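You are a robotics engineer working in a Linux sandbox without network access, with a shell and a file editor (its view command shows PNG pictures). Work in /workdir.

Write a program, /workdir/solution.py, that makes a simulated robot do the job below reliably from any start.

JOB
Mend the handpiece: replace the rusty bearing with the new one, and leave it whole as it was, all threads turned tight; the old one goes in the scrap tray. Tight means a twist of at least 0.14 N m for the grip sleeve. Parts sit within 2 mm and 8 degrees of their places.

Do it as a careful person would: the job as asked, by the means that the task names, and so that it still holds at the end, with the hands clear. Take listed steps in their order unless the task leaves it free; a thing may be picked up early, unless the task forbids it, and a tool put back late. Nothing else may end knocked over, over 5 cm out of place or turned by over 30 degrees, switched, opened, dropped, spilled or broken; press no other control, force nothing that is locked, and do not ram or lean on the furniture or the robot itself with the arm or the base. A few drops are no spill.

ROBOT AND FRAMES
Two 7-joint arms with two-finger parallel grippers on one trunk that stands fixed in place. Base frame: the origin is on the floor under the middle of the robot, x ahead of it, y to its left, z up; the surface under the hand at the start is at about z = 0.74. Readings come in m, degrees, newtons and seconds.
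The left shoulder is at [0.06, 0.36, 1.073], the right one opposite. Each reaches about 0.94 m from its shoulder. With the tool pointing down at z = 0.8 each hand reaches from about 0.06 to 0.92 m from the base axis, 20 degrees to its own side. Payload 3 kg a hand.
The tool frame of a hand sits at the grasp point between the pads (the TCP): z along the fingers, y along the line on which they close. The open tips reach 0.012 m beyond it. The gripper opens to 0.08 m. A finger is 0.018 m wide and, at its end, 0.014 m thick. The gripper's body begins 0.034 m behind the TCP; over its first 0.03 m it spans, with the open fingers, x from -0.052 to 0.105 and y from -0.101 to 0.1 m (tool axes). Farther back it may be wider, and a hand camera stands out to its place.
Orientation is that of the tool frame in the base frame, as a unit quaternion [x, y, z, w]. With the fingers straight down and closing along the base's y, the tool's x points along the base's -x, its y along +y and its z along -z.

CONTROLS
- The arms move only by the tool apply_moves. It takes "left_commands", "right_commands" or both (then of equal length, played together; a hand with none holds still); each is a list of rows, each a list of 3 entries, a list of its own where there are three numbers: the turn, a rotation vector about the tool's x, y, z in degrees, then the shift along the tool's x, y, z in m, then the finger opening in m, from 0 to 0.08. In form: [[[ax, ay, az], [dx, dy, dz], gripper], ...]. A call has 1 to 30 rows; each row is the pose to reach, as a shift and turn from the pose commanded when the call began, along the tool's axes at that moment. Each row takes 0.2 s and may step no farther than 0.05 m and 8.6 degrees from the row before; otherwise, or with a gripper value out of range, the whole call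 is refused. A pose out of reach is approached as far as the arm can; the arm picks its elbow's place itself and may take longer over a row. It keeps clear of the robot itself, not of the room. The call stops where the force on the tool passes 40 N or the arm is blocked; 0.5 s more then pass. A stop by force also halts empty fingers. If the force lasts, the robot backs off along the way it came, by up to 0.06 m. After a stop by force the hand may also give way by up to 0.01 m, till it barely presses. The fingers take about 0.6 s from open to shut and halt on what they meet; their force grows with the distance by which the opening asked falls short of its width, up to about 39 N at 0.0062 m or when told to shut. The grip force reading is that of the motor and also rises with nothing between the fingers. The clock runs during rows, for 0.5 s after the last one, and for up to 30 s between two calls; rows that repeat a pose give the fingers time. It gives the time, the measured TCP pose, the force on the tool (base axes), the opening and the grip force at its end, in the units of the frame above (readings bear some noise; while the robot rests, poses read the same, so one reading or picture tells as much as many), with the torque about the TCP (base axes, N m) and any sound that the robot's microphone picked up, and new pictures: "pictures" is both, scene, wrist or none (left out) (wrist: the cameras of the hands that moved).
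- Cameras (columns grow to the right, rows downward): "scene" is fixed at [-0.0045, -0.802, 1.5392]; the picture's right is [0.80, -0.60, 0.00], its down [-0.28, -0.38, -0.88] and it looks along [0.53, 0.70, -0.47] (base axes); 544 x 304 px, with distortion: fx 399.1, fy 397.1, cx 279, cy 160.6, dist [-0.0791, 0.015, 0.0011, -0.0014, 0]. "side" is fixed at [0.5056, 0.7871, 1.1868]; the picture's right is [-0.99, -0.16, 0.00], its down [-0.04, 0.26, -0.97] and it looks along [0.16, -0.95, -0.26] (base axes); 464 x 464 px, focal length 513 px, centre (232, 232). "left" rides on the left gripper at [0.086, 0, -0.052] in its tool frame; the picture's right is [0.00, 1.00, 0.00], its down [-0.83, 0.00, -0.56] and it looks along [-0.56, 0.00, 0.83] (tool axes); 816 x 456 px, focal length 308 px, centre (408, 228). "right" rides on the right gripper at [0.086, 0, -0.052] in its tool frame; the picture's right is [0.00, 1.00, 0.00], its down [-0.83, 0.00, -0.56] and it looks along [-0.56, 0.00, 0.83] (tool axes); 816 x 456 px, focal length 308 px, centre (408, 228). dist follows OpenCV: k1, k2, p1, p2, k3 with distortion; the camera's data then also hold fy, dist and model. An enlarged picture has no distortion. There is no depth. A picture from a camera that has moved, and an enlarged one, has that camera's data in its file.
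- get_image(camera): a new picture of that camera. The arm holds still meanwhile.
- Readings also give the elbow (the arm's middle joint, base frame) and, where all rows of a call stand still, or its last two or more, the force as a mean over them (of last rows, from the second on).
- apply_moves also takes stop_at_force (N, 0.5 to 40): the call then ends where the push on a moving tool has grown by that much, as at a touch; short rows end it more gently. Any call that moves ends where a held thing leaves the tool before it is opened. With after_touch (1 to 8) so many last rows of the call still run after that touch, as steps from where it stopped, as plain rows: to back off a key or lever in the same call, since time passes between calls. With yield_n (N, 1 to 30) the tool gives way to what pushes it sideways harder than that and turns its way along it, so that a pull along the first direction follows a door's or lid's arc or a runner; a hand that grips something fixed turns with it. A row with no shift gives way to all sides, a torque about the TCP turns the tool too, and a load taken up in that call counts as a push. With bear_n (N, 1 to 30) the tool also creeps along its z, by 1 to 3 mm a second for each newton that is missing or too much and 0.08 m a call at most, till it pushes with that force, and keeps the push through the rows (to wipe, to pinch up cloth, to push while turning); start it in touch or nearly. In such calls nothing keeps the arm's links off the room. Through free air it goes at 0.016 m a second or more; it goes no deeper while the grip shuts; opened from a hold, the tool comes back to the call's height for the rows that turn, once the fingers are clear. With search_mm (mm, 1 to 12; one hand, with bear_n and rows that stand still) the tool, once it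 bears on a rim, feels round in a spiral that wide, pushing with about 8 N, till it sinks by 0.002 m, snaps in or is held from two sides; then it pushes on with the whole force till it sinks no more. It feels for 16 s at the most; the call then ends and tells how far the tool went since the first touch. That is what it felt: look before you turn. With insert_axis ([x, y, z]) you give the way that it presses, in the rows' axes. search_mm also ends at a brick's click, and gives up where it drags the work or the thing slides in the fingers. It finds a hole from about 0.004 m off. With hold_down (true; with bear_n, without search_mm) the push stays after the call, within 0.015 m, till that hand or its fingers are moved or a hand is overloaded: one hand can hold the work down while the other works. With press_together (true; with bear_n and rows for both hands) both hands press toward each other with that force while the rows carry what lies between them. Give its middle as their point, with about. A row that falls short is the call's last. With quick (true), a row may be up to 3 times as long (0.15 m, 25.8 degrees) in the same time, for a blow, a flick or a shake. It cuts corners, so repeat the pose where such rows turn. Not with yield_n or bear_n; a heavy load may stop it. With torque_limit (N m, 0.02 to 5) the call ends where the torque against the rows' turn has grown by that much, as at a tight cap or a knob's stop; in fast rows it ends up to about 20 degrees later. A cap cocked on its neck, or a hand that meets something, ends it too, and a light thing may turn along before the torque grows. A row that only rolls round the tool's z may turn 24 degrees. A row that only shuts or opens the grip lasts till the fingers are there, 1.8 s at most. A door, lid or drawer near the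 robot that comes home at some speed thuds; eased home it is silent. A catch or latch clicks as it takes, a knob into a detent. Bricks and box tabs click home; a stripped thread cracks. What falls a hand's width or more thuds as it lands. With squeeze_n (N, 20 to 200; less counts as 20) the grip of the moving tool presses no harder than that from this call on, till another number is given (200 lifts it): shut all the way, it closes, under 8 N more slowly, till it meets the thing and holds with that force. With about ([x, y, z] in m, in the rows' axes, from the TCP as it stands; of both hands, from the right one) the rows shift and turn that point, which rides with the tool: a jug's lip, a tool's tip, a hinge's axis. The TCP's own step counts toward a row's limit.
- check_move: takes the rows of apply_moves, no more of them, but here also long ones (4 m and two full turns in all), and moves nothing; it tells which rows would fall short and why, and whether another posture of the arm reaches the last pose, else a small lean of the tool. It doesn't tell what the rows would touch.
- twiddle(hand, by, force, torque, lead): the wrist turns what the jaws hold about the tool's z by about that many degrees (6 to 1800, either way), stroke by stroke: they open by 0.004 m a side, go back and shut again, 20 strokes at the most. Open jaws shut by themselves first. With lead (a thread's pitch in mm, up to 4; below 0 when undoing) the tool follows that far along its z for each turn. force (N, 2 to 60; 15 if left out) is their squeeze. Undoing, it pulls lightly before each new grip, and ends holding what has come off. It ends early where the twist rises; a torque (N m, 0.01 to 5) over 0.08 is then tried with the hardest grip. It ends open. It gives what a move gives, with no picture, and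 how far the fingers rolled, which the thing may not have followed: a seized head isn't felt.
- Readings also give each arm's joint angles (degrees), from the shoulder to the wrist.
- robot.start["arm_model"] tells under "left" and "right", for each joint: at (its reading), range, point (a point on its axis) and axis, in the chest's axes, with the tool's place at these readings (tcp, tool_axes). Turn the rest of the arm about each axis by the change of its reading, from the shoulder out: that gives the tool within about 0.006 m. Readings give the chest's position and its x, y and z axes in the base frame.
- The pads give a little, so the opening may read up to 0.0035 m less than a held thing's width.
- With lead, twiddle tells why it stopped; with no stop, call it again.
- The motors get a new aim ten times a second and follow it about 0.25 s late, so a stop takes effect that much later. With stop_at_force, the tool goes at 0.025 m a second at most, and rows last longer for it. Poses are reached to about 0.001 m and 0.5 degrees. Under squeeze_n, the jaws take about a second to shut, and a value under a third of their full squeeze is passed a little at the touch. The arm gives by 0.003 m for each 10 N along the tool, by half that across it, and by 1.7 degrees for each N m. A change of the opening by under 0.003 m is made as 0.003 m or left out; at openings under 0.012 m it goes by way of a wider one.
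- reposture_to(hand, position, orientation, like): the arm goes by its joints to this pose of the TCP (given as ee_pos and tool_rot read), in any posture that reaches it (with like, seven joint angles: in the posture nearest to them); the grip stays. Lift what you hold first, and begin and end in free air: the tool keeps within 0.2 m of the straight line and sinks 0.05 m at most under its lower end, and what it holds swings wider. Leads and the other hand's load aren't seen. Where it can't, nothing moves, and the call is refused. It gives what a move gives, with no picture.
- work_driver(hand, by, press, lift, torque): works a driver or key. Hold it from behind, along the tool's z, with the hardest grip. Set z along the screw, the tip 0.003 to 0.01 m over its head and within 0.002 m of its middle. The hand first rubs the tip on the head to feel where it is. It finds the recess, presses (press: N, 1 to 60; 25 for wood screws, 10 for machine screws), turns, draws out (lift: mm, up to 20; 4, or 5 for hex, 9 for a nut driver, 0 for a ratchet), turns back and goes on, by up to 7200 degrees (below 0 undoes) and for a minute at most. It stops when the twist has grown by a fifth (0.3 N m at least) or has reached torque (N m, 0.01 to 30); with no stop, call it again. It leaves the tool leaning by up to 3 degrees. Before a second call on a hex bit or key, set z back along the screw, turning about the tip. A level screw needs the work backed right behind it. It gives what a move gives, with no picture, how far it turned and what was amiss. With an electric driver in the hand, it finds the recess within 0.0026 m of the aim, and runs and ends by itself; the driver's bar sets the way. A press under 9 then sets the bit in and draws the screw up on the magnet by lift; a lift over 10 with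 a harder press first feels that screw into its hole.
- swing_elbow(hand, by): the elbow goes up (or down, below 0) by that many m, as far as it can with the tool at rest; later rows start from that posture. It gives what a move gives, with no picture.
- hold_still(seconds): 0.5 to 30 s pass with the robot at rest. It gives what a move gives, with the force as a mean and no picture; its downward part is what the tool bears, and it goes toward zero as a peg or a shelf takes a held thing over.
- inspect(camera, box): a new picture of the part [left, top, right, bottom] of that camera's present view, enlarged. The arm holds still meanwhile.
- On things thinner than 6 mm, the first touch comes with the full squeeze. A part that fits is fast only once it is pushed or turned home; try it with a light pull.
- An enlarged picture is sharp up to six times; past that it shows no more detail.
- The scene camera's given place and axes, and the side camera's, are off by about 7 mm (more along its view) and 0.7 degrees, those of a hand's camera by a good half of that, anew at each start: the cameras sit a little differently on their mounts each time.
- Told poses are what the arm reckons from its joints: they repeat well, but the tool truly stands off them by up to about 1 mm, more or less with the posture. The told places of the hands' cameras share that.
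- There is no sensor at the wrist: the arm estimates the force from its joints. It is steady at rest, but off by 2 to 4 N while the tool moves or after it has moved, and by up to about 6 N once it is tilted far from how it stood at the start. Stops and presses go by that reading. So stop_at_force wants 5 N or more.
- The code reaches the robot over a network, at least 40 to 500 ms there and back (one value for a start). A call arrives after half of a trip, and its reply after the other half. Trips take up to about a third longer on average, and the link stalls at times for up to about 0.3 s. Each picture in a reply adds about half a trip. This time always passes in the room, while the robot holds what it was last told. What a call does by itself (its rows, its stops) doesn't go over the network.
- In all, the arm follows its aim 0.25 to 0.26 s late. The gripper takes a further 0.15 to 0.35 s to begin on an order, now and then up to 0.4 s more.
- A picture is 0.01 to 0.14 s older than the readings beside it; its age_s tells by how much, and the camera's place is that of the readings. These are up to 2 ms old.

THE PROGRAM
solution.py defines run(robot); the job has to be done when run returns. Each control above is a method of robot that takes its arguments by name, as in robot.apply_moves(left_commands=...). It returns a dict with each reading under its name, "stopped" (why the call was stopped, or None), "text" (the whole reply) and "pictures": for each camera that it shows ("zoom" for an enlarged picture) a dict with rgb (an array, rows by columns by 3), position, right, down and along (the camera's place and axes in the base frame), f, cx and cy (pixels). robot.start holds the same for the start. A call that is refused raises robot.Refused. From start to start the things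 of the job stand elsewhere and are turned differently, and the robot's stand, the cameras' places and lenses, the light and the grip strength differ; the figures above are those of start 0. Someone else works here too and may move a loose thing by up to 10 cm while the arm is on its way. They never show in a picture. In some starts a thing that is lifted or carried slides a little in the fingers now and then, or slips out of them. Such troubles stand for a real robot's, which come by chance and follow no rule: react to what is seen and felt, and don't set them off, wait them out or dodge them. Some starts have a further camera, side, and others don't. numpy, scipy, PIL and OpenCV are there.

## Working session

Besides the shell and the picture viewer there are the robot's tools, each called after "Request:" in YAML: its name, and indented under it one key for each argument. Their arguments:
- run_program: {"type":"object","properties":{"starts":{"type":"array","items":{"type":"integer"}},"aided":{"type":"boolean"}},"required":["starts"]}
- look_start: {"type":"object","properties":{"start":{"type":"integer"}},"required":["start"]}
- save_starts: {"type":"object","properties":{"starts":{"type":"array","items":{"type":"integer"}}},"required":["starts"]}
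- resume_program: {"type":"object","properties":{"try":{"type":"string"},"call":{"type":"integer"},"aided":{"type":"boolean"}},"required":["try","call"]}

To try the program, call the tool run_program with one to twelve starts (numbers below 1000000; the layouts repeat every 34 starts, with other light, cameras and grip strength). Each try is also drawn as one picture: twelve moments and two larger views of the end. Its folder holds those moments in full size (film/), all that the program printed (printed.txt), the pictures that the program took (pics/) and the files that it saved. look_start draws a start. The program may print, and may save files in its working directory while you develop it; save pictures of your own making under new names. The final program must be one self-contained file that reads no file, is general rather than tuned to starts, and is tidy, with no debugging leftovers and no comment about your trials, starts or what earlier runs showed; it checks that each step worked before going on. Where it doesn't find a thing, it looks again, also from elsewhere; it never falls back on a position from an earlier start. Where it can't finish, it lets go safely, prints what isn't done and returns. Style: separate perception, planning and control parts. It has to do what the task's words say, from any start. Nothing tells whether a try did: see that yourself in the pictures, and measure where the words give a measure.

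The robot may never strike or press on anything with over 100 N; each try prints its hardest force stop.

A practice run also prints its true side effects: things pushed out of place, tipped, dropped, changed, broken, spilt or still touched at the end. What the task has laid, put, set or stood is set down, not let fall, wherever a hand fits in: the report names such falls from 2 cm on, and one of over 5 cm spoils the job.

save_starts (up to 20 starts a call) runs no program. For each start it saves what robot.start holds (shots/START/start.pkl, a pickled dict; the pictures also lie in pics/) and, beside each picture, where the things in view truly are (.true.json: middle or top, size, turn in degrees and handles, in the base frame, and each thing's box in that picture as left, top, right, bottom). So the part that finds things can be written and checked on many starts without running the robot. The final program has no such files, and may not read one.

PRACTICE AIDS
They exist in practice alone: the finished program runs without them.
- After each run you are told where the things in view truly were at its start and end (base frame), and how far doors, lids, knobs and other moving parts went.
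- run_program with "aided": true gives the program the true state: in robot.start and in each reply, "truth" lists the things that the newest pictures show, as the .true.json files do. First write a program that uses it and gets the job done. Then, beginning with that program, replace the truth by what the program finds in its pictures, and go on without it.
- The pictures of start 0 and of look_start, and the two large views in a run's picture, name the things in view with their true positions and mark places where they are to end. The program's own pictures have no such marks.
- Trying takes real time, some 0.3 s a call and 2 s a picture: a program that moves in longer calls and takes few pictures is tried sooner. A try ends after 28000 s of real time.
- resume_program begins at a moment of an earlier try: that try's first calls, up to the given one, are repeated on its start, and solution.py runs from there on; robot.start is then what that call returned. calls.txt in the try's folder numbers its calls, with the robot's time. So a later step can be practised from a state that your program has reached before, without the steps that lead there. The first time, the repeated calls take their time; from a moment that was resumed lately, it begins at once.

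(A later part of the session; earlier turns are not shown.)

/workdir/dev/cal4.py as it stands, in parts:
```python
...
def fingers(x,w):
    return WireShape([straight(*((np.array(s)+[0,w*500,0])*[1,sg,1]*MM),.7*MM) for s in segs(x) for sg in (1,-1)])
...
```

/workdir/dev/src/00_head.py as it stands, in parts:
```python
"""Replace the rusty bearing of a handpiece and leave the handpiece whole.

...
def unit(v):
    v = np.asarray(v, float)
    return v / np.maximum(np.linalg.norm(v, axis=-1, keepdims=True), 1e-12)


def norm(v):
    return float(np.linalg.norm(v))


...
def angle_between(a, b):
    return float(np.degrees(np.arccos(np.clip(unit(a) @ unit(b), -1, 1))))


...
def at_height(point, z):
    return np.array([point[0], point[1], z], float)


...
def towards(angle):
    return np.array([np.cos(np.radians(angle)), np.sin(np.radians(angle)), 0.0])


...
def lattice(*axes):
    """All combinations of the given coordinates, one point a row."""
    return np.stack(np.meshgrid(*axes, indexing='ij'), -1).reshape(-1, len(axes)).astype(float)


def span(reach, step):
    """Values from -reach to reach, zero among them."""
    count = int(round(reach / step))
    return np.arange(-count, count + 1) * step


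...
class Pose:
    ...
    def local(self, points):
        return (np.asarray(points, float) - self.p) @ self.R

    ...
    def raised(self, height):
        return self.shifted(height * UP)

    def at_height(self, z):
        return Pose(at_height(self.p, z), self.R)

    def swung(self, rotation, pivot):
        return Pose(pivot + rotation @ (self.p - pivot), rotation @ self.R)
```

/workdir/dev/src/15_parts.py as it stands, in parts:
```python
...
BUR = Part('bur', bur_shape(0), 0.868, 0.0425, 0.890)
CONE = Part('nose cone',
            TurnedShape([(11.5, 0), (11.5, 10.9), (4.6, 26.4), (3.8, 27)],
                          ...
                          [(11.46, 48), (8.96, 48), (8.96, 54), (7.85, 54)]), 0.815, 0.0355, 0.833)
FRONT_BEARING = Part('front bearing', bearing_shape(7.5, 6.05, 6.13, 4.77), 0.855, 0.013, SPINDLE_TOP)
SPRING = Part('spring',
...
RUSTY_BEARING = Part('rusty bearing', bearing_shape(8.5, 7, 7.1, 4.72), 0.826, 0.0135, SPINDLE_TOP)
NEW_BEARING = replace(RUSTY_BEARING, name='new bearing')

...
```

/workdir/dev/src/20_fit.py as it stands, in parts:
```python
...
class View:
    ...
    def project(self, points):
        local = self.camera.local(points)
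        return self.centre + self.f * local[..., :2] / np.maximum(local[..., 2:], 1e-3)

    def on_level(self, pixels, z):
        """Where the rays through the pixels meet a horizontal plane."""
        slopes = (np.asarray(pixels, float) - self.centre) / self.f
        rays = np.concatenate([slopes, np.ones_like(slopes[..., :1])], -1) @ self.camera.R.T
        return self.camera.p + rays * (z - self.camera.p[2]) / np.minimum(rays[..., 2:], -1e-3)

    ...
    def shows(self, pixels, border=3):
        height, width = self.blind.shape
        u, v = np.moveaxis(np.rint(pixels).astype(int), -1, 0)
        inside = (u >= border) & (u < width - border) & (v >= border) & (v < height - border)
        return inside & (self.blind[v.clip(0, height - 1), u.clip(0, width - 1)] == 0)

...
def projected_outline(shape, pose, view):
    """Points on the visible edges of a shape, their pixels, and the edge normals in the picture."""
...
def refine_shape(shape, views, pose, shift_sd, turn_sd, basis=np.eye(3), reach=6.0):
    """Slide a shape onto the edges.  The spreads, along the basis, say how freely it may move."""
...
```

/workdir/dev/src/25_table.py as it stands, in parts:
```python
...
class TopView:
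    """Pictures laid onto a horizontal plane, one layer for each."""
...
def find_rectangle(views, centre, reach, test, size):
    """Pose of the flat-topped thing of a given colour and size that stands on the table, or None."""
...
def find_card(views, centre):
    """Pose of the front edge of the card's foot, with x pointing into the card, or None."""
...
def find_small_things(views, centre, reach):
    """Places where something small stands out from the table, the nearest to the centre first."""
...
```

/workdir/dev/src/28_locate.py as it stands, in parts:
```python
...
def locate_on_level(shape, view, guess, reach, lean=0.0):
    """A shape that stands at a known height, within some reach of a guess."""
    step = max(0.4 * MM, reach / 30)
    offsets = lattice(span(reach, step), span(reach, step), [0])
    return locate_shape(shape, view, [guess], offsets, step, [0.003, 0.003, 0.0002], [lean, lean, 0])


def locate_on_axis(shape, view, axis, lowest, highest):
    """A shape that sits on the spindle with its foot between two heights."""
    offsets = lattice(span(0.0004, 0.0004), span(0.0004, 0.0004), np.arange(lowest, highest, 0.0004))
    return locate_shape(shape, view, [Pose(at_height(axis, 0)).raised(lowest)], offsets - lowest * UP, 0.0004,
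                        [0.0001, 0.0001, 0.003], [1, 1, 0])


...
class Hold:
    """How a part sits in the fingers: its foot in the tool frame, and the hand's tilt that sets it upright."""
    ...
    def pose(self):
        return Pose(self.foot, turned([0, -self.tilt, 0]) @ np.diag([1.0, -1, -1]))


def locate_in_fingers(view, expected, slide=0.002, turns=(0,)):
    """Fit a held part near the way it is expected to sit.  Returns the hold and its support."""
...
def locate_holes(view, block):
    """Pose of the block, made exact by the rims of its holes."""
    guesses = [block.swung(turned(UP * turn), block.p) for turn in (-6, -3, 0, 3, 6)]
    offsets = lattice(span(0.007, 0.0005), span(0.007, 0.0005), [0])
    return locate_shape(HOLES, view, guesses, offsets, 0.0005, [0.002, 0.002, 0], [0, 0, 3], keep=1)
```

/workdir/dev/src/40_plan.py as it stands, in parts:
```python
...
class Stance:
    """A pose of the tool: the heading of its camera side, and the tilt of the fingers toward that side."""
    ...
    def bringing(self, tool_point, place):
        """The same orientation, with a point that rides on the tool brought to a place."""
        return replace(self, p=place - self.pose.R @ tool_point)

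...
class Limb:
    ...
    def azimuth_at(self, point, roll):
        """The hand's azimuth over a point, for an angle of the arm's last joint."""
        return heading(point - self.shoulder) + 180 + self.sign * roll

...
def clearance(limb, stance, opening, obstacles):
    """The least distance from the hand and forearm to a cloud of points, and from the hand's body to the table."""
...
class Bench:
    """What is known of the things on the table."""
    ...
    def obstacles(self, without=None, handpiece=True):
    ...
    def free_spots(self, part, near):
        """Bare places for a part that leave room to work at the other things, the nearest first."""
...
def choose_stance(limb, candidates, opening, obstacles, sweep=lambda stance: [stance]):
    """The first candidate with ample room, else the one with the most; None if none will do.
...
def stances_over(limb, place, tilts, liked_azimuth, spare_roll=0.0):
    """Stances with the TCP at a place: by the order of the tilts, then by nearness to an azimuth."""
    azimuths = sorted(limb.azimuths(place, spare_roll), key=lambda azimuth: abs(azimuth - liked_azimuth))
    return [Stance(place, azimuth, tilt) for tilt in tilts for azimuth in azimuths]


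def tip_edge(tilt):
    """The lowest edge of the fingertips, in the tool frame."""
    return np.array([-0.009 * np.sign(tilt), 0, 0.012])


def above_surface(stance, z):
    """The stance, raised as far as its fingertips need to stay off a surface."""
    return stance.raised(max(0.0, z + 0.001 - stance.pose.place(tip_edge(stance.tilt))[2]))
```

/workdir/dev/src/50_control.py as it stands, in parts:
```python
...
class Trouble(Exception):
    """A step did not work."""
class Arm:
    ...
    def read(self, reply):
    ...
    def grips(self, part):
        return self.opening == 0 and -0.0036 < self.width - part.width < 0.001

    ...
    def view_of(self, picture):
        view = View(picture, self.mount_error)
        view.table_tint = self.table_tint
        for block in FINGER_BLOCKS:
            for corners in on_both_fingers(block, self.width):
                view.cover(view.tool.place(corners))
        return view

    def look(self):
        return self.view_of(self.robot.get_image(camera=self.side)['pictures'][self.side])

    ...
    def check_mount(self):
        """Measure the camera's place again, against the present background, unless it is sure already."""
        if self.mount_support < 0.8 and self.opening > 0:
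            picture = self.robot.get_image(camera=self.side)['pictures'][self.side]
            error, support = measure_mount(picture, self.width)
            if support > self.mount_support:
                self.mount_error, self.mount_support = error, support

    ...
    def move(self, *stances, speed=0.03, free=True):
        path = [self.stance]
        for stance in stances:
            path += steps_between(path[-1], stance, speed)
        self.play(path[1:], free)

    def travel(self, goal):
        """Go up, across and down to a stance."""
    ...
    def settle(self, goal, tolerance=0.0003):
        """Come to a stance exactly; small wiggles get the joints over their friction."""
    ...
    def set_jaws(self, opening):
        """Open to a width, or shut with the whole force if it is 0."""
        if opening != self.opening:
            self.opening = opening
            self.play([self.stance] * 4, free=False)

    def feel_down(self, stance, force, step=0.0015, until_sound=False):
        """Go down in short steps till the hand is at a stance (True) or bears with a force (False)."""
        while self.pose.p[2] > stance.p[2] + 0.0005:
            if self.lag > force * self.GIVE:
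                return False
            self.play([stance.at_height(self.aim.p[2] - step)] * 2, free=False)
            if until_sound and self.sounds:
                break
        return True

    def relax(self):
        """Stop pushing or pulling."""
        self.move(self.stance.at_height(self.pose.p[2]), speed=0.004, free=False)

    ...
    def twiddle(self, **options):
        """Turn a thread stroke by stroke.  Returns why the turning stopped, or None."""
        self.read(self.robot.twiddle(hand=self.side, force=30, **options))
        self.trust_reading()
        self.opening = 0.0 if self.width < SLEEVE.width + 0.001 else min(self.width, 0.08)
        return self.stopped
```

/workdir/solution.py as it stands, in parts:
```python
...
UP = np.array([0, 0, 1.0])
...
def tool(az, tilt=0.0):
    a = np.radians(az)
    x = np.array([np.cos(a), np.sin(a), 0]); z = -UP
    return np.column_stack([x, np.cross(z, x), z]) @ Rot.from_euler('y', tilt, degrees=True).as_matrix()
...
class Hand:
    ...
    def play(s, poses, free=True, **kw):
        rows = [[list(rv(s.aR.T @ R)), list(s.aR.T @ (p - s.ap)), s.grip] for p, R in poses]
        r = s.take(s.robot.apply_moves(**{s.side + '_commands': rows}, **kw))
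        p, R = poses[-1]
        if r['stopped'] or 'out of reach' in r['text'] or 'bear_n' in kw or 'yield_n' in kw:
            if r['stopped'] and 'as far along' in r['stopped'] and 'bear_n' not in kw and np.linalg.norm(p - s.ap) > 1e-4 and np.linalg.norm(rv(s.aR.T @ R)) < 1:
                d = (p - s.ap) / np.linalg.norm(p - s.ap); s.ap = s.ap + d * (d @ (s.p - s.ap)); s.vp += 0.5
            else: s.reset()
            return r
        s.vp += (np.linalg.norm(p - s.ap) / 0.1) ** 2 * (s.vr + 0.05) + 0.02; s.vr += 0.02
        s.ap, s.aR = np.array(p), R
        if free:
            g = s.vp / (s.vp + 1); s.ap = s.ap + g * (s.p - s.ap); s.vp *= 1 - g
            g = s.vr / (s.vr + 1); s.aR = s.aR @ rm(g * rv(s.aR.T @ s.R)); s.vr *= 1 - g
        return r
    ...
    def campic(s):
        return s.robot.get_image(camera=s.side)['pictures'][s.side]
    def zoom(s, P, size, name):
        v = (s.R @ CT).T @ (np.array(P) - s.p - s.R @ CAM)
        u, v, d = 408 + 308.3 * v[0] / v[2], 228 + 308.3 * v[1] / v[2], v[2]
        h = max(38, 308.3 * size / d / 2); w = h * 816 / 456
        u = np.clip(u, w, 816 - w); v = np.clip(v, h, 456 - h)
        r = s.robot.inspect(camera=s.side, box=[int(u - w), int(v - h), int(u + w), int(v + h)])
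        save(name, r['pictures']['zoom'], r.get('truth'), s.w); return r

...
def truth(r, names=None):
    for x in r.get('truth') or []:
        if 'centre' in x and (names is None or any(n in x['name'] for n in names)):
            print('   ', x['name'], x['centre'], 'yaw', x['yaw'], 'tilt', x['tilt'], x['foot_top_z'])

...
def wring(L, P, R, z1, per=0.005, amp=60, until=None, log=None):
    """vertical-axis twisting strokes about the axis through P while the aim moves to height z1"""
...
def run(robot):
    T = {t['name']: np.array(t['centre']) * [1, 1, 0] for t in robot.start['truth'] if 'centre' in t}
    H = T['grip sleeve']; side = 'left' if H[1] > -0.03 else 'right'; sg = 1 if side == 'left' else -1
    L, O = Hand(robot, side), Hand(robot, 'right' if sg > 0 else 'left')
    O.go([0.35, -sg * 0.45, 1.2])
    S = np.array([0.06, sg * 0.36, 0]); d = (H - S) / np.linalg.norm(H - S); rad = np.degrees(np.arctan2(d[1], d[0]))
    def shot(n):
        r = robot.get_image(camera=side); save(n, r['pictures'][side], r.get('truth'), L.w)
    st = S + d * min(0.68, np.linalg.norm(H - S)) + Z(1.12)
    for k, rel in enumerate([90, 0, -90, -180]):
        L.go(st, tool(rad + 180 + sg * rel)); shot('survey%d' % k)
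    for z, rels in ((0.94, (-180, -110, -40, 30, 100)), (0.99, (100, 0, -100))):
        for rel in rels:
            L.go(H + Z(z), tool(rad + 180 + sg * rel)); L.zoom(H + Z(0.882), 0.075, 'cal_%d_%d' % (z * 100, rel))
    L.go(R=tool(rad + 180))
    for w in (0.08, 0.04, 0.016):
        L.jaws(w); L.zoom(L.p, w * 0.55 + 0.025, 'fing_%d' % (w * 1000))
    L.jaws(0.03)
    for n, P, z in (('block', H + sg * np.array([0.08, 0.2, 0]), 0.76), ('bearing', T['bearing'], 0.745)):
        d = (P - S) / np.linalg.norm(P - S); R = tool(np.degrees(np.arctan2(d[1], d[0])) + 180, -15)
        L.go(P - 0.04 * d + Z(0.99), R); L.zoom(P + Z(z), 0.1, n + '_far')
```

```bash
cd /workdir/dev; cat > src/60_job.py <<'E'


# ======================================================================================
# The job
# ======================================================================================

TILTS = (0, 8, -8, 15, -15, 22, -22, 28, 34)
RING_TILT = 30.0
SURE = 0.45             # support from which a fitted shape is believed
SEAT_TOLERANCE = 0.0012
TIGHTENING_TORQUE = 0.3
ATTEMPTS = 4


class Job:
    def __init__(self, robot):
        self.robot = robot
        self.arms = [Arm(robot, side) for side in ('left', 'right')]
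        self.worker = self.arm = None       # the arm that works at the handpiece, and the one now in use
        self.bench = self.axis = self.post = None
        self.seen_seat = {}                 # the height at which each part was seen in the whole handpiece

    # Getting to know the table

    def retire(self, arm):
        arm.travel(Stance(np.array([0.35, 0.45 * arm.limb.sign, 1.2]), arm.stance.azimuth))

    def use(self, arm):
        """Make an arm the one in use, with the other out of its way."""
        if arm is not self.arm:
            self.retire(next(other for other in self.arms if other is not arm))
            self.arm = arm

    def look_around(self, place, rolls=(90, 0, -90, -180)):
        """Pictures from high over a place, or from as near to it as the arm gets."""
        shoulder = self.arm.limb.shoulder
        outward = at_height(place - shoulder, 0)
        lookout = at_height(shoulder + unit(outward) * np.clip(norm(outward), 0.4, 0.68), 1.12)
        views = []
        for roll in rolls:
            self.arm.travel(Stance(lookout, self.arm.limb.azimuth_at(lookout, roll)))
            self.arm.check_mount()
            views.append(self.arm.look())
        return views

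    def nearest_arm(self, place):
        return min(self.arms, key=lambda arm: norm(arm.limb.shoulder - place))

    def seek(self, name, finder, views, centre):
        """Apply a finder to the pictures, adding some from other places until it finds its thing."""
        for offset in ((0, 0.2, 0), (0, -0.2, 0), (-0.2, 0, 0), None):
            found = finder(views)
            if found is not None:
                return found
            if offset is not None:
                self.use(self.nearest_arm(centre + offset))
                views += self.look_around(centre + offset)
        raise Trouble(f'the {name} is nowhere to be seen')

    def survey(self):
        ahead = np.array([0.7, 0, TABLE_Z])
        views = [arm.view_of(self.robot.start['pictures'][arm.side]) for arm in self.arms]
        plate = self.seek('fixture', lambda seen: find_rectangle(seen, ahead, 0.5, is_blue, PLATE_SIZE), views, ahead)
        self.worker = self.nearest_arm(plate.p)
        self.use(self.worker)
        views += self.look_around(plate.p)
        tray, block = (self.seek(name, lambda seen: find_rectangle(seen, plate.p, 0.5, test, size), views, plate.p)
                       for name, test, size in (('tray', is_red, TRAY_SIZE), ('bur block', is_wood, BLOCK_SIZE)))
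        self.bench = Bench(plate, find_card(views, plate.p), tray, block, TopView(views, plate.p, 0.36, 3 * MM))
        self.find_axis()
        if not self.identify(NEW_BEARING, find_small_things(views, plate.p, 0.35)):
            self.search(NEW_BEARING, plate.p)

    def find_axis(self):
        """Place the spindle by the nose cone, seen from three sides."""
        self.use(self.worker)
        arm, cone, views = self.arm, Pose(at_height(self.bench.plate.p, CONE.seat)), []
        for roll in (-170, -85, 0):
            arm.travel(Stance(at_height(cone.p, 0.95), arm.limb.azimuth_at(cone.p, roll)))
            view = arm.zoom(cone.place(CONE.shape.middle), 0.065)
            fit = locate_on_level(CONE.shape, view, cone, 0.012)
            if fit.support > SURE:
                cone = fit.pose
                views.append(view)
        if len(views) < 2:
            raise Trouble('the handpiece cannot be made out on its fixture')
        self.axis = at_height(refine_shape(CONE.shape, views, cone, [0.002] * 3, [0, 0, 0]).pose.p, 0)
        self.bench.plate = Pose(at_height(self.axis, TABLE_Z), self.bench.plate.R)
        self.post = self.stance_at_handpiece(LOWEST_TCP_OVER_SPINDLE, [0], swing=45)

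    # Choosing stances

    def stance_at_handpiece(self, z, tilts, swing=0.0):
        limb = self.worker.limb
        candidates = stances_over(limb, at_height(self.axis, z), tilts, limb.azimuth_at(self.axis, 0), swing)
        stance = choose_stance(limb, candidates, SLEEVE.opening, self.bench.obstacles(handpiece=False),
                               lambda stance: [stance.swung(angle, self.axis) for angle in {-swing, 0, swing}])
        if stance is None:
            raise Trouble('there is no room for the hand at the handpiece')
        return stance

    def stance_at(self, arm, place, tilts, part, without=None):
        candidates = stances_over(arm.limb, place, tilts, arm.limb.azimuth_at(place, 0))
        return choose_stance(arm.limb, candidates, part.opening, self.bench.obstacles(without=without or part))

    # Looking

    def height_on_handpiece(self, part, lowest, highest):
        """The height of a part's foot on the spindle, or None if it is not seen there."""
        self.use(self.worker)
        self.arm.set_jaws(part.opening)
        self.arm.travel(self.post.at_height(max(part.seat + part.shape.length + 0.03, 0.895)))
        middle = at_height(self.axis, (lowest + highest + part.shape.length) / 2)
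        view = self.arm.zoom(middle, part.width + 0.8 * (highest - lowest + part.shape.length))
        fit = locate_on_axis(SUNK_BUR if part is BUR else part.shape, view, self.axis, lowest, highest)
        return fit.pose.p[2] if fit.support > 0.3 else None

    def is_seated(self, part):
        height = self.height_on_handpiece(part, part.seat - 0.003, part.seat + 0.012)
        original = self.seen_seat[RUSTY_BEARING if part is NEW_BEARING else part]
        return height is not None and abs(height - original) < SEAT_TOLERANCE

    def sees_standing(self, part, guess, reach):
        """Look for a part that stands on the table, and note where it is."""
        view = self.arm.zoom(guess.place(part.shape.middle), 2 * reach + part.width + part.shape.length)
        fit = locate_on_level(part.shape, view, guess, reach)
        if fit.support > SURE:
            self.bench.loose[part] = fit.pose
        return fit.support > SURE

    def hover_to_see(self, place):
        """Bring the camera of the arm in use within good sight of a place on the table."""
        limb = self.arm.limb
        outward = at_height(place - limb.shoulder, 0)
        over = at_height(limb.shoulder + unit(outward) * min(norm(outward), 0.75), TRAVEL_Z)
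        candidates = stances_over(limb, over, [0], limb.azimuth_at(over, 0))
        stance = choose_stance(limb, candidates, self.arm.opening, self.bench.obstacles())
        self.arm.travel(stance or candidates[0].at_height(1.05))

    def identify(self, part, places):
        """Look closely at the places, one by one, until the part is found at one of them."""
        taken = [pose.p for other, pose in self.bench.loose.items() if other is not part]
        for place in [place for place in places if all(norm(place - other) > 0.015 for other in taken)][:5]:
            self.hover_to_see(place)
            if self.sees_standing(part, Pose(at_height(place, TABLE_Z)), 0.012):
                return True
        return False

    def search(self, part, near):
        self.hover_to_see(near)
        if self.identify(part, find_small_things([self.arm.look()], near, 0.15)):
            return
        if not self.identify(part, find_small_things(self.look_around(near), near, 0.4)):
            raise Trouble(f'the {part.name} is nowhere to be seen')

    def check_hold(self):
        """See how the part now sits in the fingers."""
        arm, hold = self.arm, self.arm.hold
        if not arm.grips(hold.part):
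            raise Trouble(f'the {hold.part.name} is no longer in the fingers')
        shape = hold.part.shape
        view = arm.zoom((arm.pose @ hold.pose).place(shape.middle), 0.008 + hold.part.width + shape.length)
        found, support = locate_in_fingers(view, hold)
        if support < 0.6:
            found, support = max((found, support), locate_in_fingers(view, hold, 0.012, range(-40, 41, 5)),
                                 key=lambda pair: pair[1])
        if support < 0.3:
            raise Trouble(f'the {hold.part.name} cannot be made out in the fingers')
        arm.hold = found
        return found

    # Taking and putting

    def grip(self, part, stance, foot):
        self.arm.set_jaws(part.opening)
        self.arm.settle(stance, 0.0005)
        self.arm.set_jaws(0.0)
        if not self.arm.grips(part):
            raise Trouble(f'the fingers did not close on the {part.name}')
        self.arm.hold = Hold(part, stance.pose.local(foot), stance.tilt)
        self.bench.loose.pop(part, None)

    def let_go(self):
        self.arm.set_jaws(self.arm.hold.part.opening)
        self.arm.hold = None

    def carrying_to(self, azimuth, foot):
        """The stance in which the held part stands upright with its foot at a place."""
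        hold = self.arm.hold
        return Stance(foot, azimuth, hold.tilt).bringing(hold.foot, foot)

    def pick_up(self, part, arms=None):
        """Take a part that stands on the table, with the first of the arms that can get at it."""
        for _ in range(ATTEMPTS):
            place = self.bench.loose[part].p
            options = ((arm, self.stance_at(arm, place + part.grip * UP, TILTS, part)) for arm in arms or [self.arm])
            arm, stance = next(((arm, stance) for arm, stance in options if stance), (None, None))
            if stance is None:
                raise Trouble(f'the {part.name} is out of reach')
            self.use(arm)
            arm.set_jaws(part.opening)
            arm.travel(stance.at_height(TABLE_Z + part.shape.length + 0.03))
            if self.sees_standing(part, self.bench.loose[part], 0.006):
                foot = self.bench.loose[part].p
                self.grip(part, above_surface(replace(stance, p=foot + part.grip * UP), TABLE_Z), foot)
                arm.move(arm.stance.raised(0.02), speed=0.01)
                return
            self.search(part, place)
        raise Trouble(f'the {part.name} is not where it was seen')

    def set_down(self, takers):
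        """Stand the held part on a bare spot where the given arms can take it with the fingers upright."""
        arm, part = self.arm, self.arm.hold.part
        for spot in self.bench.free_spots(part, self.axis):
            place = spot + part.grip * UP
            stances = [self.stance_at(arm, place, [arm.hold.tilt], part)]
            stances += [self.stance_at(taker, place, [0], part) for taker in takers]
            if all(stance and clearance(limb, stance, part.opening, self.bench.obstacles(part)) >= AMPLE_CLEARANCE
                   for limb, stance in zip([arm.limb] + [taker.limb for taker in takers], stances)):
                break
        else:
            raise Trouble(f'there is no room to set the {part.name} down')
        arm.travel(self.carrying_to(stances[0].azimuth, spot + 0.04 * UP))
        self.check_hold()
        stance = above_surface(self.carrying_to(stances[0].azimuth, spot - 0.0005 * UP), TABLE_Z - 0.001)
        arm.move(stance.raised(0.005), speed=0.015)
        arm.move(stance, speed=0.002, free=False)
        self.let_go()
        self.bench.loose[part] = Pose(spot)
        arm.move(stance.at_height(TABLE_Z + part.shape.length + 0.03), speed=0.01)
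        if not self.sees_standing(part, Pose(spot), 0.005):
            raise Trouble(f'the {part.name} does not stand where it was put')

    def find_again(self, name, test, size):
        """Look at the tray or the block from above, as it may have been moved."""
        known = getattr(self.bench, name)
        self.hover_to_see(known.p)
        found = self.seek(name, lambda seen: find_rectangle(seen, known.p, 0.25, test, size), [self.arm.look()], known.p)
        setattr(self.bench, name, found)
        return found

    def stance_at_block(self, tilts):
        place = self.bench.block.place(HOLE_PLACES[1]) + (BUR.grip - HOLE_DEPTH) * UP
        stance = self.stance_at(self.worker, place, tilts, BUR)
        if stance is None:
            raise Trouble('the bur block is out of reach')
        return stance

    def stow_bur(self):
        """Stand the held bur in the middle hole of its block."""
        arm = self.arm
        self.find_again('block', is_wood, BLOCK_SIZE)
        azimuth = self.stance_at_block([arm.hold.tilt]).azimuth
        hole = self.bench.block.place(HOLE_PLACES[1])
        arm.travel(self.carrying_to(azimuth, hole + 0.02 * UP))
        self.check_hold()
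        fit = locate_holes(arm.zoom(hole, 0.05), self.bench.block)
        if fit.support < SURE:
            raise Trouble('the holes of the bur block cannot be made out')
        self.bench.block = fit.pose
        hole = aim = fit.pose.place(HOLE_PLACES[1])
        for _ in range(8):
            arm.settle(self.carrying_to(azimuth, aim + 0.003 * UP), 0.0002)
            if arm.feel_down(self.carrying_to(azimuth, aim - 0.004 * UP), 3.5, 0.001):
                break
            view = arm.zoom(hole, 0.04)
            tip = view.tool.place(locate_in_fingers(view, arm.hold)[0].foot)
            rim = locate_holes(view, self.bench.block).pose.place(HOLE_PLACES[1])
            aim = at_height(view.tool.place(arm.hold.foot), hole[2]) + rim - view.on_level(view.project(tip), hole[2])
            arm.move(arm.stance.raised(0.005))
        else:
            raise Trouble('the bur does not go into its hole')
        arm.feel_down(self.carrying_to(azimuth, aim - HOLE_DEPTH * UP), 3.5, 0.003)
        arm.relax()
        self.let_go()
        self.bench.loose[BUR] = Pose(hole - HOLE_DEPTH * UP)
        arm.move(arm.stance.raised(0.035), speed=0.01)
        if not self.sees_bur_in_block():
            raise Trouble('the bur does not stand in its block')

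    def sees_bur_in_block(self):
        guess = Pose(self.bench.loose[BUR].p)
        fit = locate_on_level(SUNK_BUR, self.arm.zoom(guess.p + 0.035 * UP, 0.045), guess, 0.005, lean=3)
        if fit.support > SURE:
            self.bench.loose[BUR] = fit.pose
        return fit.support > SURE

    def fetch_bur(self):
        stance = self.stance_at_block(TILTS)
        self.use(self.worker)
        self.arm.set_jaws(BUR.opening)
        self.arm.travel(stance.raised(0.035))
        if not self.sees_bur_in_block():
            raise Trouble('the bur is not in its block')
        bur = self.bench.loose[BUR]
        head = bur.place(BUR.grip * UP)
        self.grip(BUR, replace(stance, p=head), head - BUR.grip * UP)
        self.arm.move(self.arm.stance.raised(0.025), speed=0.005)

    def scrap(self):
        """Lay the held bearing on the floor of the tray."""
        arm, part = self.arm, self.arm.hold.part
        tray = self.find_again('tray', is_red, TRAY_SIZE)
        spots = tray.place(sorted(lattice(span(0.02, 0.01), span(0.01, 0.01), [0]), key=norm))
        candidates = [stance for tilt in TILTS for spot in spots for stance in stances_over(
            arm.limb, at_height(spot, TRAY_FLOOR + part.grip), [tilt], arm.limb.azimuth_at(spot, 0))]
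        stance = choose_stance(arm.limb, candidates, part.width, self.bench.obstacles())
        if stance is None:
            raise Trouble('the tray is out of reach')
        spot = at_height(stance.p, TRAY_FLOOR)
        arm.travel(stance.raised(0.05))
        hold = self.check_hold()
        rise = part.shape.radius * abs(np.sin(np.radians(stance.tilt - hold.tilt)))
        stance = above_surface(stance.bringing(hold.foot, spot + rise * UP), TRAY_FLOOR)
        arm.move(stance.raised(0.005), speed=0.015)
        arm.move(stance, speed=0.002, free=False)
        arm.set_jaws(part.width + 0.005)
        arm.hold = None
        arm.move(stance.raised(0.05), speed=0.01)
        if locate_on_level(part.shape, arm.zoom(spot, 0.06), Pose(spot), 0.015).support < 0.3:
            raise Trouble('the rusty bearing is not seen in the tray')

    # Work at the handpiece

    def ring_stance(self, z, swing=0.0):
        """The tilted stance in which the fingertips' lowest edge lies across the spindle at a height."""
        stance = self.stance_at_handpiece(z + 0.015, [RING_TILT], swing)
        return stance.bringing(tip_edge(RING_TILT), at_height(self.axis, z))

    def wring_off(self, part, foot_z):
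        arm = self.arm
        stance = self.post.at_height(max(foot_z + part.grip, LOWEST_TCP_OVER_SPINDLE))
        self.grip(part, stance, at_height(self.axis, foot_z))
        clear_z = stance.p[2] + SPINDLE_TOP - foot_z + 0.003
        arm.wring(stance, self.axis, 40, clear_z, 0.000035)
        for _ in range(3):
            if arm.pose.p[2] < clear_z - 0.002:
                arm.wring(stance, self.axis, 40, arm.aim.p[2] + 0.004, 0.000035)

    def take_off(self, part):
        """Take a part off the handpiece and lift it clear."""
        arm, foot = self.arm, at_height(self.axis, part.seat)
        stance = self.post.at_height(part.seat + part.grip)
        if part is BUR:
            stance = self.stance_at_handpiece(stance.p[2], [self.stance_at_block(TILTS).tilt])
        if part is RUSTY_BEARING:
            stance = self.ring_stance(part.seat - 0.002, swing=24)
            self.grip(part, stance.bringing(tip_edge(RING_TILT), at_height(self.axis, part.seat - 0.002)
                                            - MM * towards(stance.azimuth)), foot)
            arm.wring(arm.stance, self.axis, 24, arm.aim.p[2] + 0.022, 0.00004)
            arm.relax()
            self.let_go()
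            height = self.height_on_handpiece(part, part.seat - 0.002, part.seat + 0.026)
            if height is None or height + part.grip < LOWEST_TCP_OVER_SPINDLE - 0.001:
                raise Trouble('the rusty bearing has not come up the spindle')
            self.wring_off(part, height)
        elif part is FRONT_BEARING:
            self.wring_off(part, part.seat)
        else:
            self.grip(part, stance, foot)
            if part is SLEEVE and not any('come off' in (arm.twiddle(by=-1800, lead=-1.0) or '') for _ in range(4)):
                raise Trouble('the grip sleeve does not come off its thread')
            stance = arm.stance
            arm.move(stance.raised(0.02), speed=0.002, free=False)
        arm.move(arm.stance.at_height(max(part.mouth, SPINDLE_TOP) + part.grip + 0.01), speed=0.008)
        self.check_hold()

    def enter(self, part):
        """Bring the held part over the spindle and start it on.  Returns the stance with its foot at the seat."""
        arm = self.arm
        azimuth = self.post.azimuth
        if abs(arm.hold.tilt) > 4:
            azimuth = self.stance_at_handpiece(part.seat + part.grip, [arm.hold.tilt]).azimuth
        tight = part in (NEW_BEARING, FRONT_BEARING)
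        for attempt in range(7):
            over = at_height(self.axis, max(part.mouth, SPINDLE_TOP) + 0.006)
            arm.travel(self.carrying_to(azimuth, over))
            self.check_hold()
            over += (attempt > 1) * MM * towards(azimuth + 180 * attempt + 90 * (attempt // 4))
            arm.settle(self.carrying_to(azimuth, over))
            seated = self.carrying_to(azimuth, at_height(over, part.seat))
            stance_for = lambda foot_z: seated.raised(foot_z - part.seat)
            if tight:
                arm.move(stance_for(SPINDLE_TOP + 0.001), speed=0.003)
                arm.wring(seated, self.axis, 40, stance_for(SPINDLE_TOP - 0.009).p[2], 0.00002)
                if arm.pose.p[2] < stance_for(SPINDLE_TOP - 0.002).p[2]:
                    return seated
            elif arm.feel_down(stance_for(max(min(part.mouth, SPINDLE_TOP) - 0.005, part.seat + 0.006)), 6, 0.002):
                return seated
            arm.move(stance_for(over[2]), speed=0.005)
        raise Trouble(f'the {part.name} does not go onto the spindle')

    def press_bearing_home(self):
        arm = self.arm
        stance = self.ring_stance(NEW_BEARING.seat + NEW_BEARING.shape.length)
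        arm.set_jaws(0.009)
        arm.travel(stance.at_height(0.91))
        arm.settle(stance.raised(0.02))
        arm.feel_down(stance.raised(-0.003), 30, 0.003)
        arm.move(stance.raised(0.02), speed=0.006)

    def put_on(self, part):
        arm = self.arm
        seated = self.enter(part)
        if part is NEW_BEARING:
            arm.wring(seated, self.axis, 40, LOWEST_TCP_OVER_SPINDLE, 0.000035)
        elif part is FRONT_BEARING:
            arm.wring(seated, self.axis, 40, seated.p[2] - 0.007, 0.00003)
        elif part is SLEEVE:
            arm.feel_down(seated, 5, 0.003)
            if not any('torque asked' in (arm.twiddle(by=1800, lead=1.0, torque=TIGHTENING_TORQUE) or '')
                       for _ in range(4)):
                raise Trouble('the grip sleeve does not come tight')
        elif part in (CONE, BUR):
            arm.feel_down(seated.raised(-0.005), 32 if part is CONE else 22, 0.002, until_sound=True)
        else:
            arm.feel_down(seated.at_height(max(seated.p[2], LOWEST_TCP_OVER_SPINDLE)), 4, 0.004)
        arm.relax()
        self.let_go()
        if part is NEW_BEARING:
            self.press_bearing_home()
        if not self.is_seated(part):
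            raise Trouble(f'the {part.name} is not home')

    # The steps

    def remove(self, part):
        self.seen_seat[part] = self.height_on_handpiece(part, part.seat - 0.003, part.seat + 0.003) or part.seat
        self.take_off(part)
        if part is BUR:
            self.stow_bur()
        elif part is RUSTY_BEARING:
            self.scrap()
        else:
            self.set_down([])

    def refit(self, part):
        if part is BUR:
            self.fetch_bur()
        else:
            self.pick_up(part, [self.worker] + [arm for arm in self.arms if arm is not self.worker])
            if self.arm is not self.worker or abs(self.arm.hold.tilt) > 4:
                self.set_down([self.worker])
                self.pick_up(part, [self.worker])
        self.put_on(part)

    def run(self):
        self.survey()
        for part in (BUR, CONE, SLEEVE, FRONT_BEARING, SPRING, SPACER, RUSTY_BEARING):
            self.remove(part)
        for part in (NEW_BEARING, SPACER, SPRING, FRONT_BEARING, SLEEVE, CONE, BUR):
            self.refit(part)
        self.retire(self.arm)


def run(robot):
    try:
        Job(robot).run()
    except Trouble as trouble:
        print('not done:', trouble)
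E
cat > debug.py <<'E'


# ---- development tracing ----
import functools, traceback
np.set_printoptions(precision=4, suppress=True, linewidth=200)
class _D: t = 0; truth = {}; n = 0; job = None; depth = 0; calls = 0
_KEY = {'bur': 'grinding bur', 'nose cone': 'nose cone', 'grip sleeve': 'grip sleeve', 'front bearing': 'red', 'spring': 'prel', 'spacer': 'brass', 'rusty bearing': 'rusty', 'new bearing': 'bearing'}
def _tr(part):
    for k, t in _D.truth.items():
        if k.startswith(_KEY[part.name]): return t
def _log(*a): print('%6.1f c%d' % (_D.t, _D.calls) + ' ' * _D.depth, *a)
class _Spy:
    def __init__(s, r): s._r = r; s.start = r.start; s.Refused = r.Refused
    def __getattr__(s, k):
        f = getattr(s._r, k)
        def g(**kw):
            r = f(**kw); _D.t = r.get('time_s', _D.t); _D.calls += 1
            if r.get('truth'): _D.truth = {t['name']: t for t in r['truth'] if 'centre' in t}
            x = [l[:150] for l in r['text'].split('\n') if l.startswith(('heard', 'stopped', 'fingers rolled')) or 'out of reach' in l]
            if x or r.get('stopped'): _log('  !', x or r['stopped'][:150])
            return r
        return g
def _trace(cls, name, post=None, quiet=False):
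    f = getattr(cls, name)
    @functools.wraps(f)
    def g(s, *a, **k):
        nm = ' '.join(x.name for x in a if isinstance(x, Part))
        if not quiet: _log('>', name, nm)
        _D.depth += 1
        try: r = f(s, *a, **k)
        except Trouble as e:
            if not getattr(e, 'told', 0): _log('TROUBLE in', name, ':', str(e)[:160]); e.told = 1
            raise
        finally: _D.depth -= 1
        if post: _log(' ', name, nm, post(s, r, *a))
        return r
    setattr(cls, name, g)
def _overlay(view, shape, pose, tag):
    im = ((view.rgb / 255) ** 0.7 * 255).astype(np.uint8)[:, :, ::-1].copy()
    _, px, _ = projected_outline(shape, pose, view)
    for (u, v), ok in zip(px, view.shows(px)):
        if abs(u) < 5000 and abs(v) < 5000: cv2.circle(im, (int(round(u * 16)), int(round(v * 16))), 16, (0, 255, 255) if ok else (255, 0, 255), -1, cv2.LINE_AA, 4)
    im = im[::-1, ::-1].copy(); cv2.putText(im, tag, (190, 22), 0, 0.7, (0, 0, 255), 2)
    _D.n += 1; cv2.imwrite('o%03d.jpg' % _D.n, im)
_ls = locate_shape
def locate_shape(shape, view, *a, **k):
    fit = _ls(shape, view, *a, **k)
    parts = [p for p in (BUR, CONE, SLEEVE, FRONT_BEARING, SPRING, SPACER, RUSTY_BEARING, NEW_BEARING) if p.shape is shape or (p is BUR and shape is SUNK_BUR)]
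    nm = parts[0].name if parts else 'wire'; c = fit.pose.place(shape.middle); e = ''
    ts = [t for t in map(_tr, parts) if t]
    if ts:
        t = min(ts, key=lambda t: norm(c - t['centre'])); e = 'err %s tilt %s' % (((c - t['centre']) * 1e3).round(1), t['tilt'])
    _overlay(view, shape, fit.pose, 'c%d %s %.2f' % (_D.calls, nm, fit.support))
    _log('   fit o%03d %s sup %.2f seen %.2f at %s lean %.1f %s' % (_D.n, nm, fit.support, fit.seen, fit.pose.p, angle_between(fit.pose.axis, UP), e))
    return fit
_st = lambda a: 'p %s lag %.1f w %.4f' % (a.pose.p, a.lag * 1e3, a.width)
for _n in ('survey', 'remove', 'refit', 'take_off', 'put_on', 'set_down', 'pick_up', 'stow_bur', 'fetch_bur', 'scrap', 'press_bearing_home', 'search', 'find_again'):
    if hasattr(Job, _n): _trace(Job, _n)
_trace(Job, 'check_hold', lambda s, r: 'foot %s tilt %.1f' % ((r.foot * 1e3).round(1), r.tilt), True)
_trace(Job, 'find_axis', lambda s, r: '%s mount %s %.2f' % (s.axis, s.arm.mount_error.p, s.arm.mount_support), True)
_trace(Job, 'grip', lambda s, r, *a: _st(s.arm) + ' q7 %.0f tilt %.0f' % (s.arm.roll, a[1].tilt), True)
_trace(Job, 'is_seated', lambda s, r, p: r, True)
_trace(Arm, 'feel_down', lambda s, r, *a: '%s to %.4f %s' % (r, a[0].p[2], _st(s)), True)
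_trace(Arm, 'wring', lambda s, r, *a: _st(s), True)
_run = run
def run(robot):
    try: _run(_Spy(robot))
    except Exception: print(traceback.format_exc())
    _log('END')
E
cat > build.sh <<'E'
#!/bin/bash
cd /workdir/dev
if [ "$1" = final ]; then cat src/*.py > ../solution.py; else cat src/*.py debug.py $1 > ../solution.py; fi
python3 -m pyflakes ../solution.py 2>/dev/null | head; python3 -c "import ast;ast.parse(open('/workdir/solution.py').read())"; wc -l ../solution.py
E
chmod +x build.sh; ./build.sh
```

```text
1512 ../solution.py
```

Request:
run_program:
  starts: [0]
  aided: true

```text
start 0: the program ran to its end; ended at 548 s after 214 calls; force stops 1, the hardest at 40 N; side effects: none; picture: runs/027_start0/film.png
truly, at the start (base frame, m): bearing middle [0.598, -0.032, 0.743], turned -76.0 degrees; grip sleeve middle [0.69, 0.07, 0.842], turned -90.0 degrees; nose cone middle [0.69, 0.07, 0.877], turned -90.0 degrees; grinding bur middle [0.69, 0.07, 0.892], turned -90.0 degrees; scrap tray top [0.715, -0.128, 0.744], turned 78.0 degrees; scrap tray middle [0.715, -0.128, 0.751], turned 78.0 degrees
truly, at the end (base frame, m): bearing middle [0.69, 0.07, 0.848], turned -92.0 degrees; brass spacer middle [0.568, 0.133, 0.746], turned -95.0 degrees; preload spring middle [0.718, 0.191, 0.746], turned 112.0 degrees; red bearing middle [0.764, 0.147, 0.743], turned 152.0 degrees; grip sleeve middle [0.645, 0.162, 0.767], turned -91.0 degrees; nose cone middle [0.584, 0.073, 0.753], turned 63.0 degrees; grinding bur middle [0.77, 0.269, 0.769], turned -83.0 degrees; rusty bearing middle [0.703, -0.124, 0.747], turned 101.0 degrees; scrap tray top [0.715, -0.128, 0.744], turned 78.0 degrees; scrap tray middle [0.715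, -0.128, 0.751], turned 78.0 degrees; leaflet middle [0.937, 0.03, 0.873], turned -98.0 degrees; bur block middle [0.77, 0.27, 0.75], turned -90.0 degrees
0 at [0.5678 0.133  0.74  ] lean 0.0 err [-0.2 -0.  -0. ] tilt 0
 370.4 c155 > remove rusty bearing
 376.3 c158     fit o035 rusty bearing sup 0.73 seen 1.00 at [0.6899 0.07   0.8255] lean 0.3 err [-0.1 -0.   0. ] tilt 0
 376.3 c158  > take_off rusty bearing
 382.7 c160     grip rusty bearing p [0.6897 0.0691 0.8383] lag -0.4 w 0.0157 q7 44 tilt 30
 399.2 c163     wring  p [0.6894 0.0691 0.8581] lag -2.6 w 0.0149
 406.0 c167      fit o036 rusty bearing sup 0.77 seen 1.00 at [0.6899 0.0699 0.8441] lean 0.6 err [-0.1 -0.2 -0.4] tilt 0
 409.3 c169     grip rusty bearing p [0.6897 0.0698 0.8572] lag -0.3 w 0.0156 q7 2 tilt 0
 445.8 c175     wring  p [0.6901 0.0698 0.8981] lag -0.4 w 0.0148
 446.7 c177       fit o037 rusty bearing sup 0.91 seen 0.70 at [0.6904 0.0697 0.8921] lean 0.7 err [ 0.5 -0.3 -0.4] tilt 0
 446.7 c177     check_hold  foot [ 0.4 -0.  13.2] tilt -0.8
 446.7 c177  > scrap 
 446.7 c177   > find_again 
 457.4 c181       fit o038 rusty bearing sup 0.92 seen 0.70 at [ 0.7064 -0.125   0.7942] lean 9.1 err [ 0.9 -0.9 -0.4] tilt 8
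 457.4 c181     check_hold  foot [ 0.5 -0.  13.1] tilt -0.8
 464.1 c186      fit o039 rusty bearing sup 0.85 seen 1.00 at [ 0.7039 -0.1246  0.7439] lean 0.0 err [ 0.9 -0.6  0.4] tilt 0
 464.1 c186 > refit new bearing
 464.1 c186  > pick_up new bearing
 475.3 c190      fit o040 rusty bearing sup 0.83 seen 1.00 at [ 0.5977 -0.0322  0.7399] lean 0.0 err [-0.3 -0.2  0.4] tilt 0
 479.9 c193     grip new bearing p [ 0.598  -0.032   0.7538] lag 0.3 w 0.0148 q7 27 tilt 0
 481.2 c194  > put_on new bearing
 484.9 c196       fit o041 rusty bearing sup 0.93 seen 0.70 at [0.6896 0.0702 0.8877] lean 0.7 err [-0.3  0.1  0.2] tilt 0
 484.9 c196     check_hold  foot [ 1.1 -0.  13.5] tilt -0.7
 510.6 c205     wring  p [0.6907 0.0693 0.8882] lag 1.7 w 0.0148
 542.1 c210     wring  p [0.6907 0.0694 0.8534] lag 4.9 w 0.0148
 545.1 c212   > press_bearing_home 
 548.1 c214      ! ['stopped in row 3 (left hand): the force on the tool passed its limit at 40 N (the readings are from after the stop); the commanded pose is now the mea']
 548.1 c214    TROUBLE in press_bearing_home : the left hand was stopped: stopped in row 3 (left hand): the force on the tool passed its limit at 40 N (the readings are from after the stop); the commanded po
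not done: the left hand was stopped: stopped in row 3 (left hand): the force on the tool passed its limit at 40 N (the readings are from after the stop); the commanded pose is now the measured one
 548.1 c214 END
```

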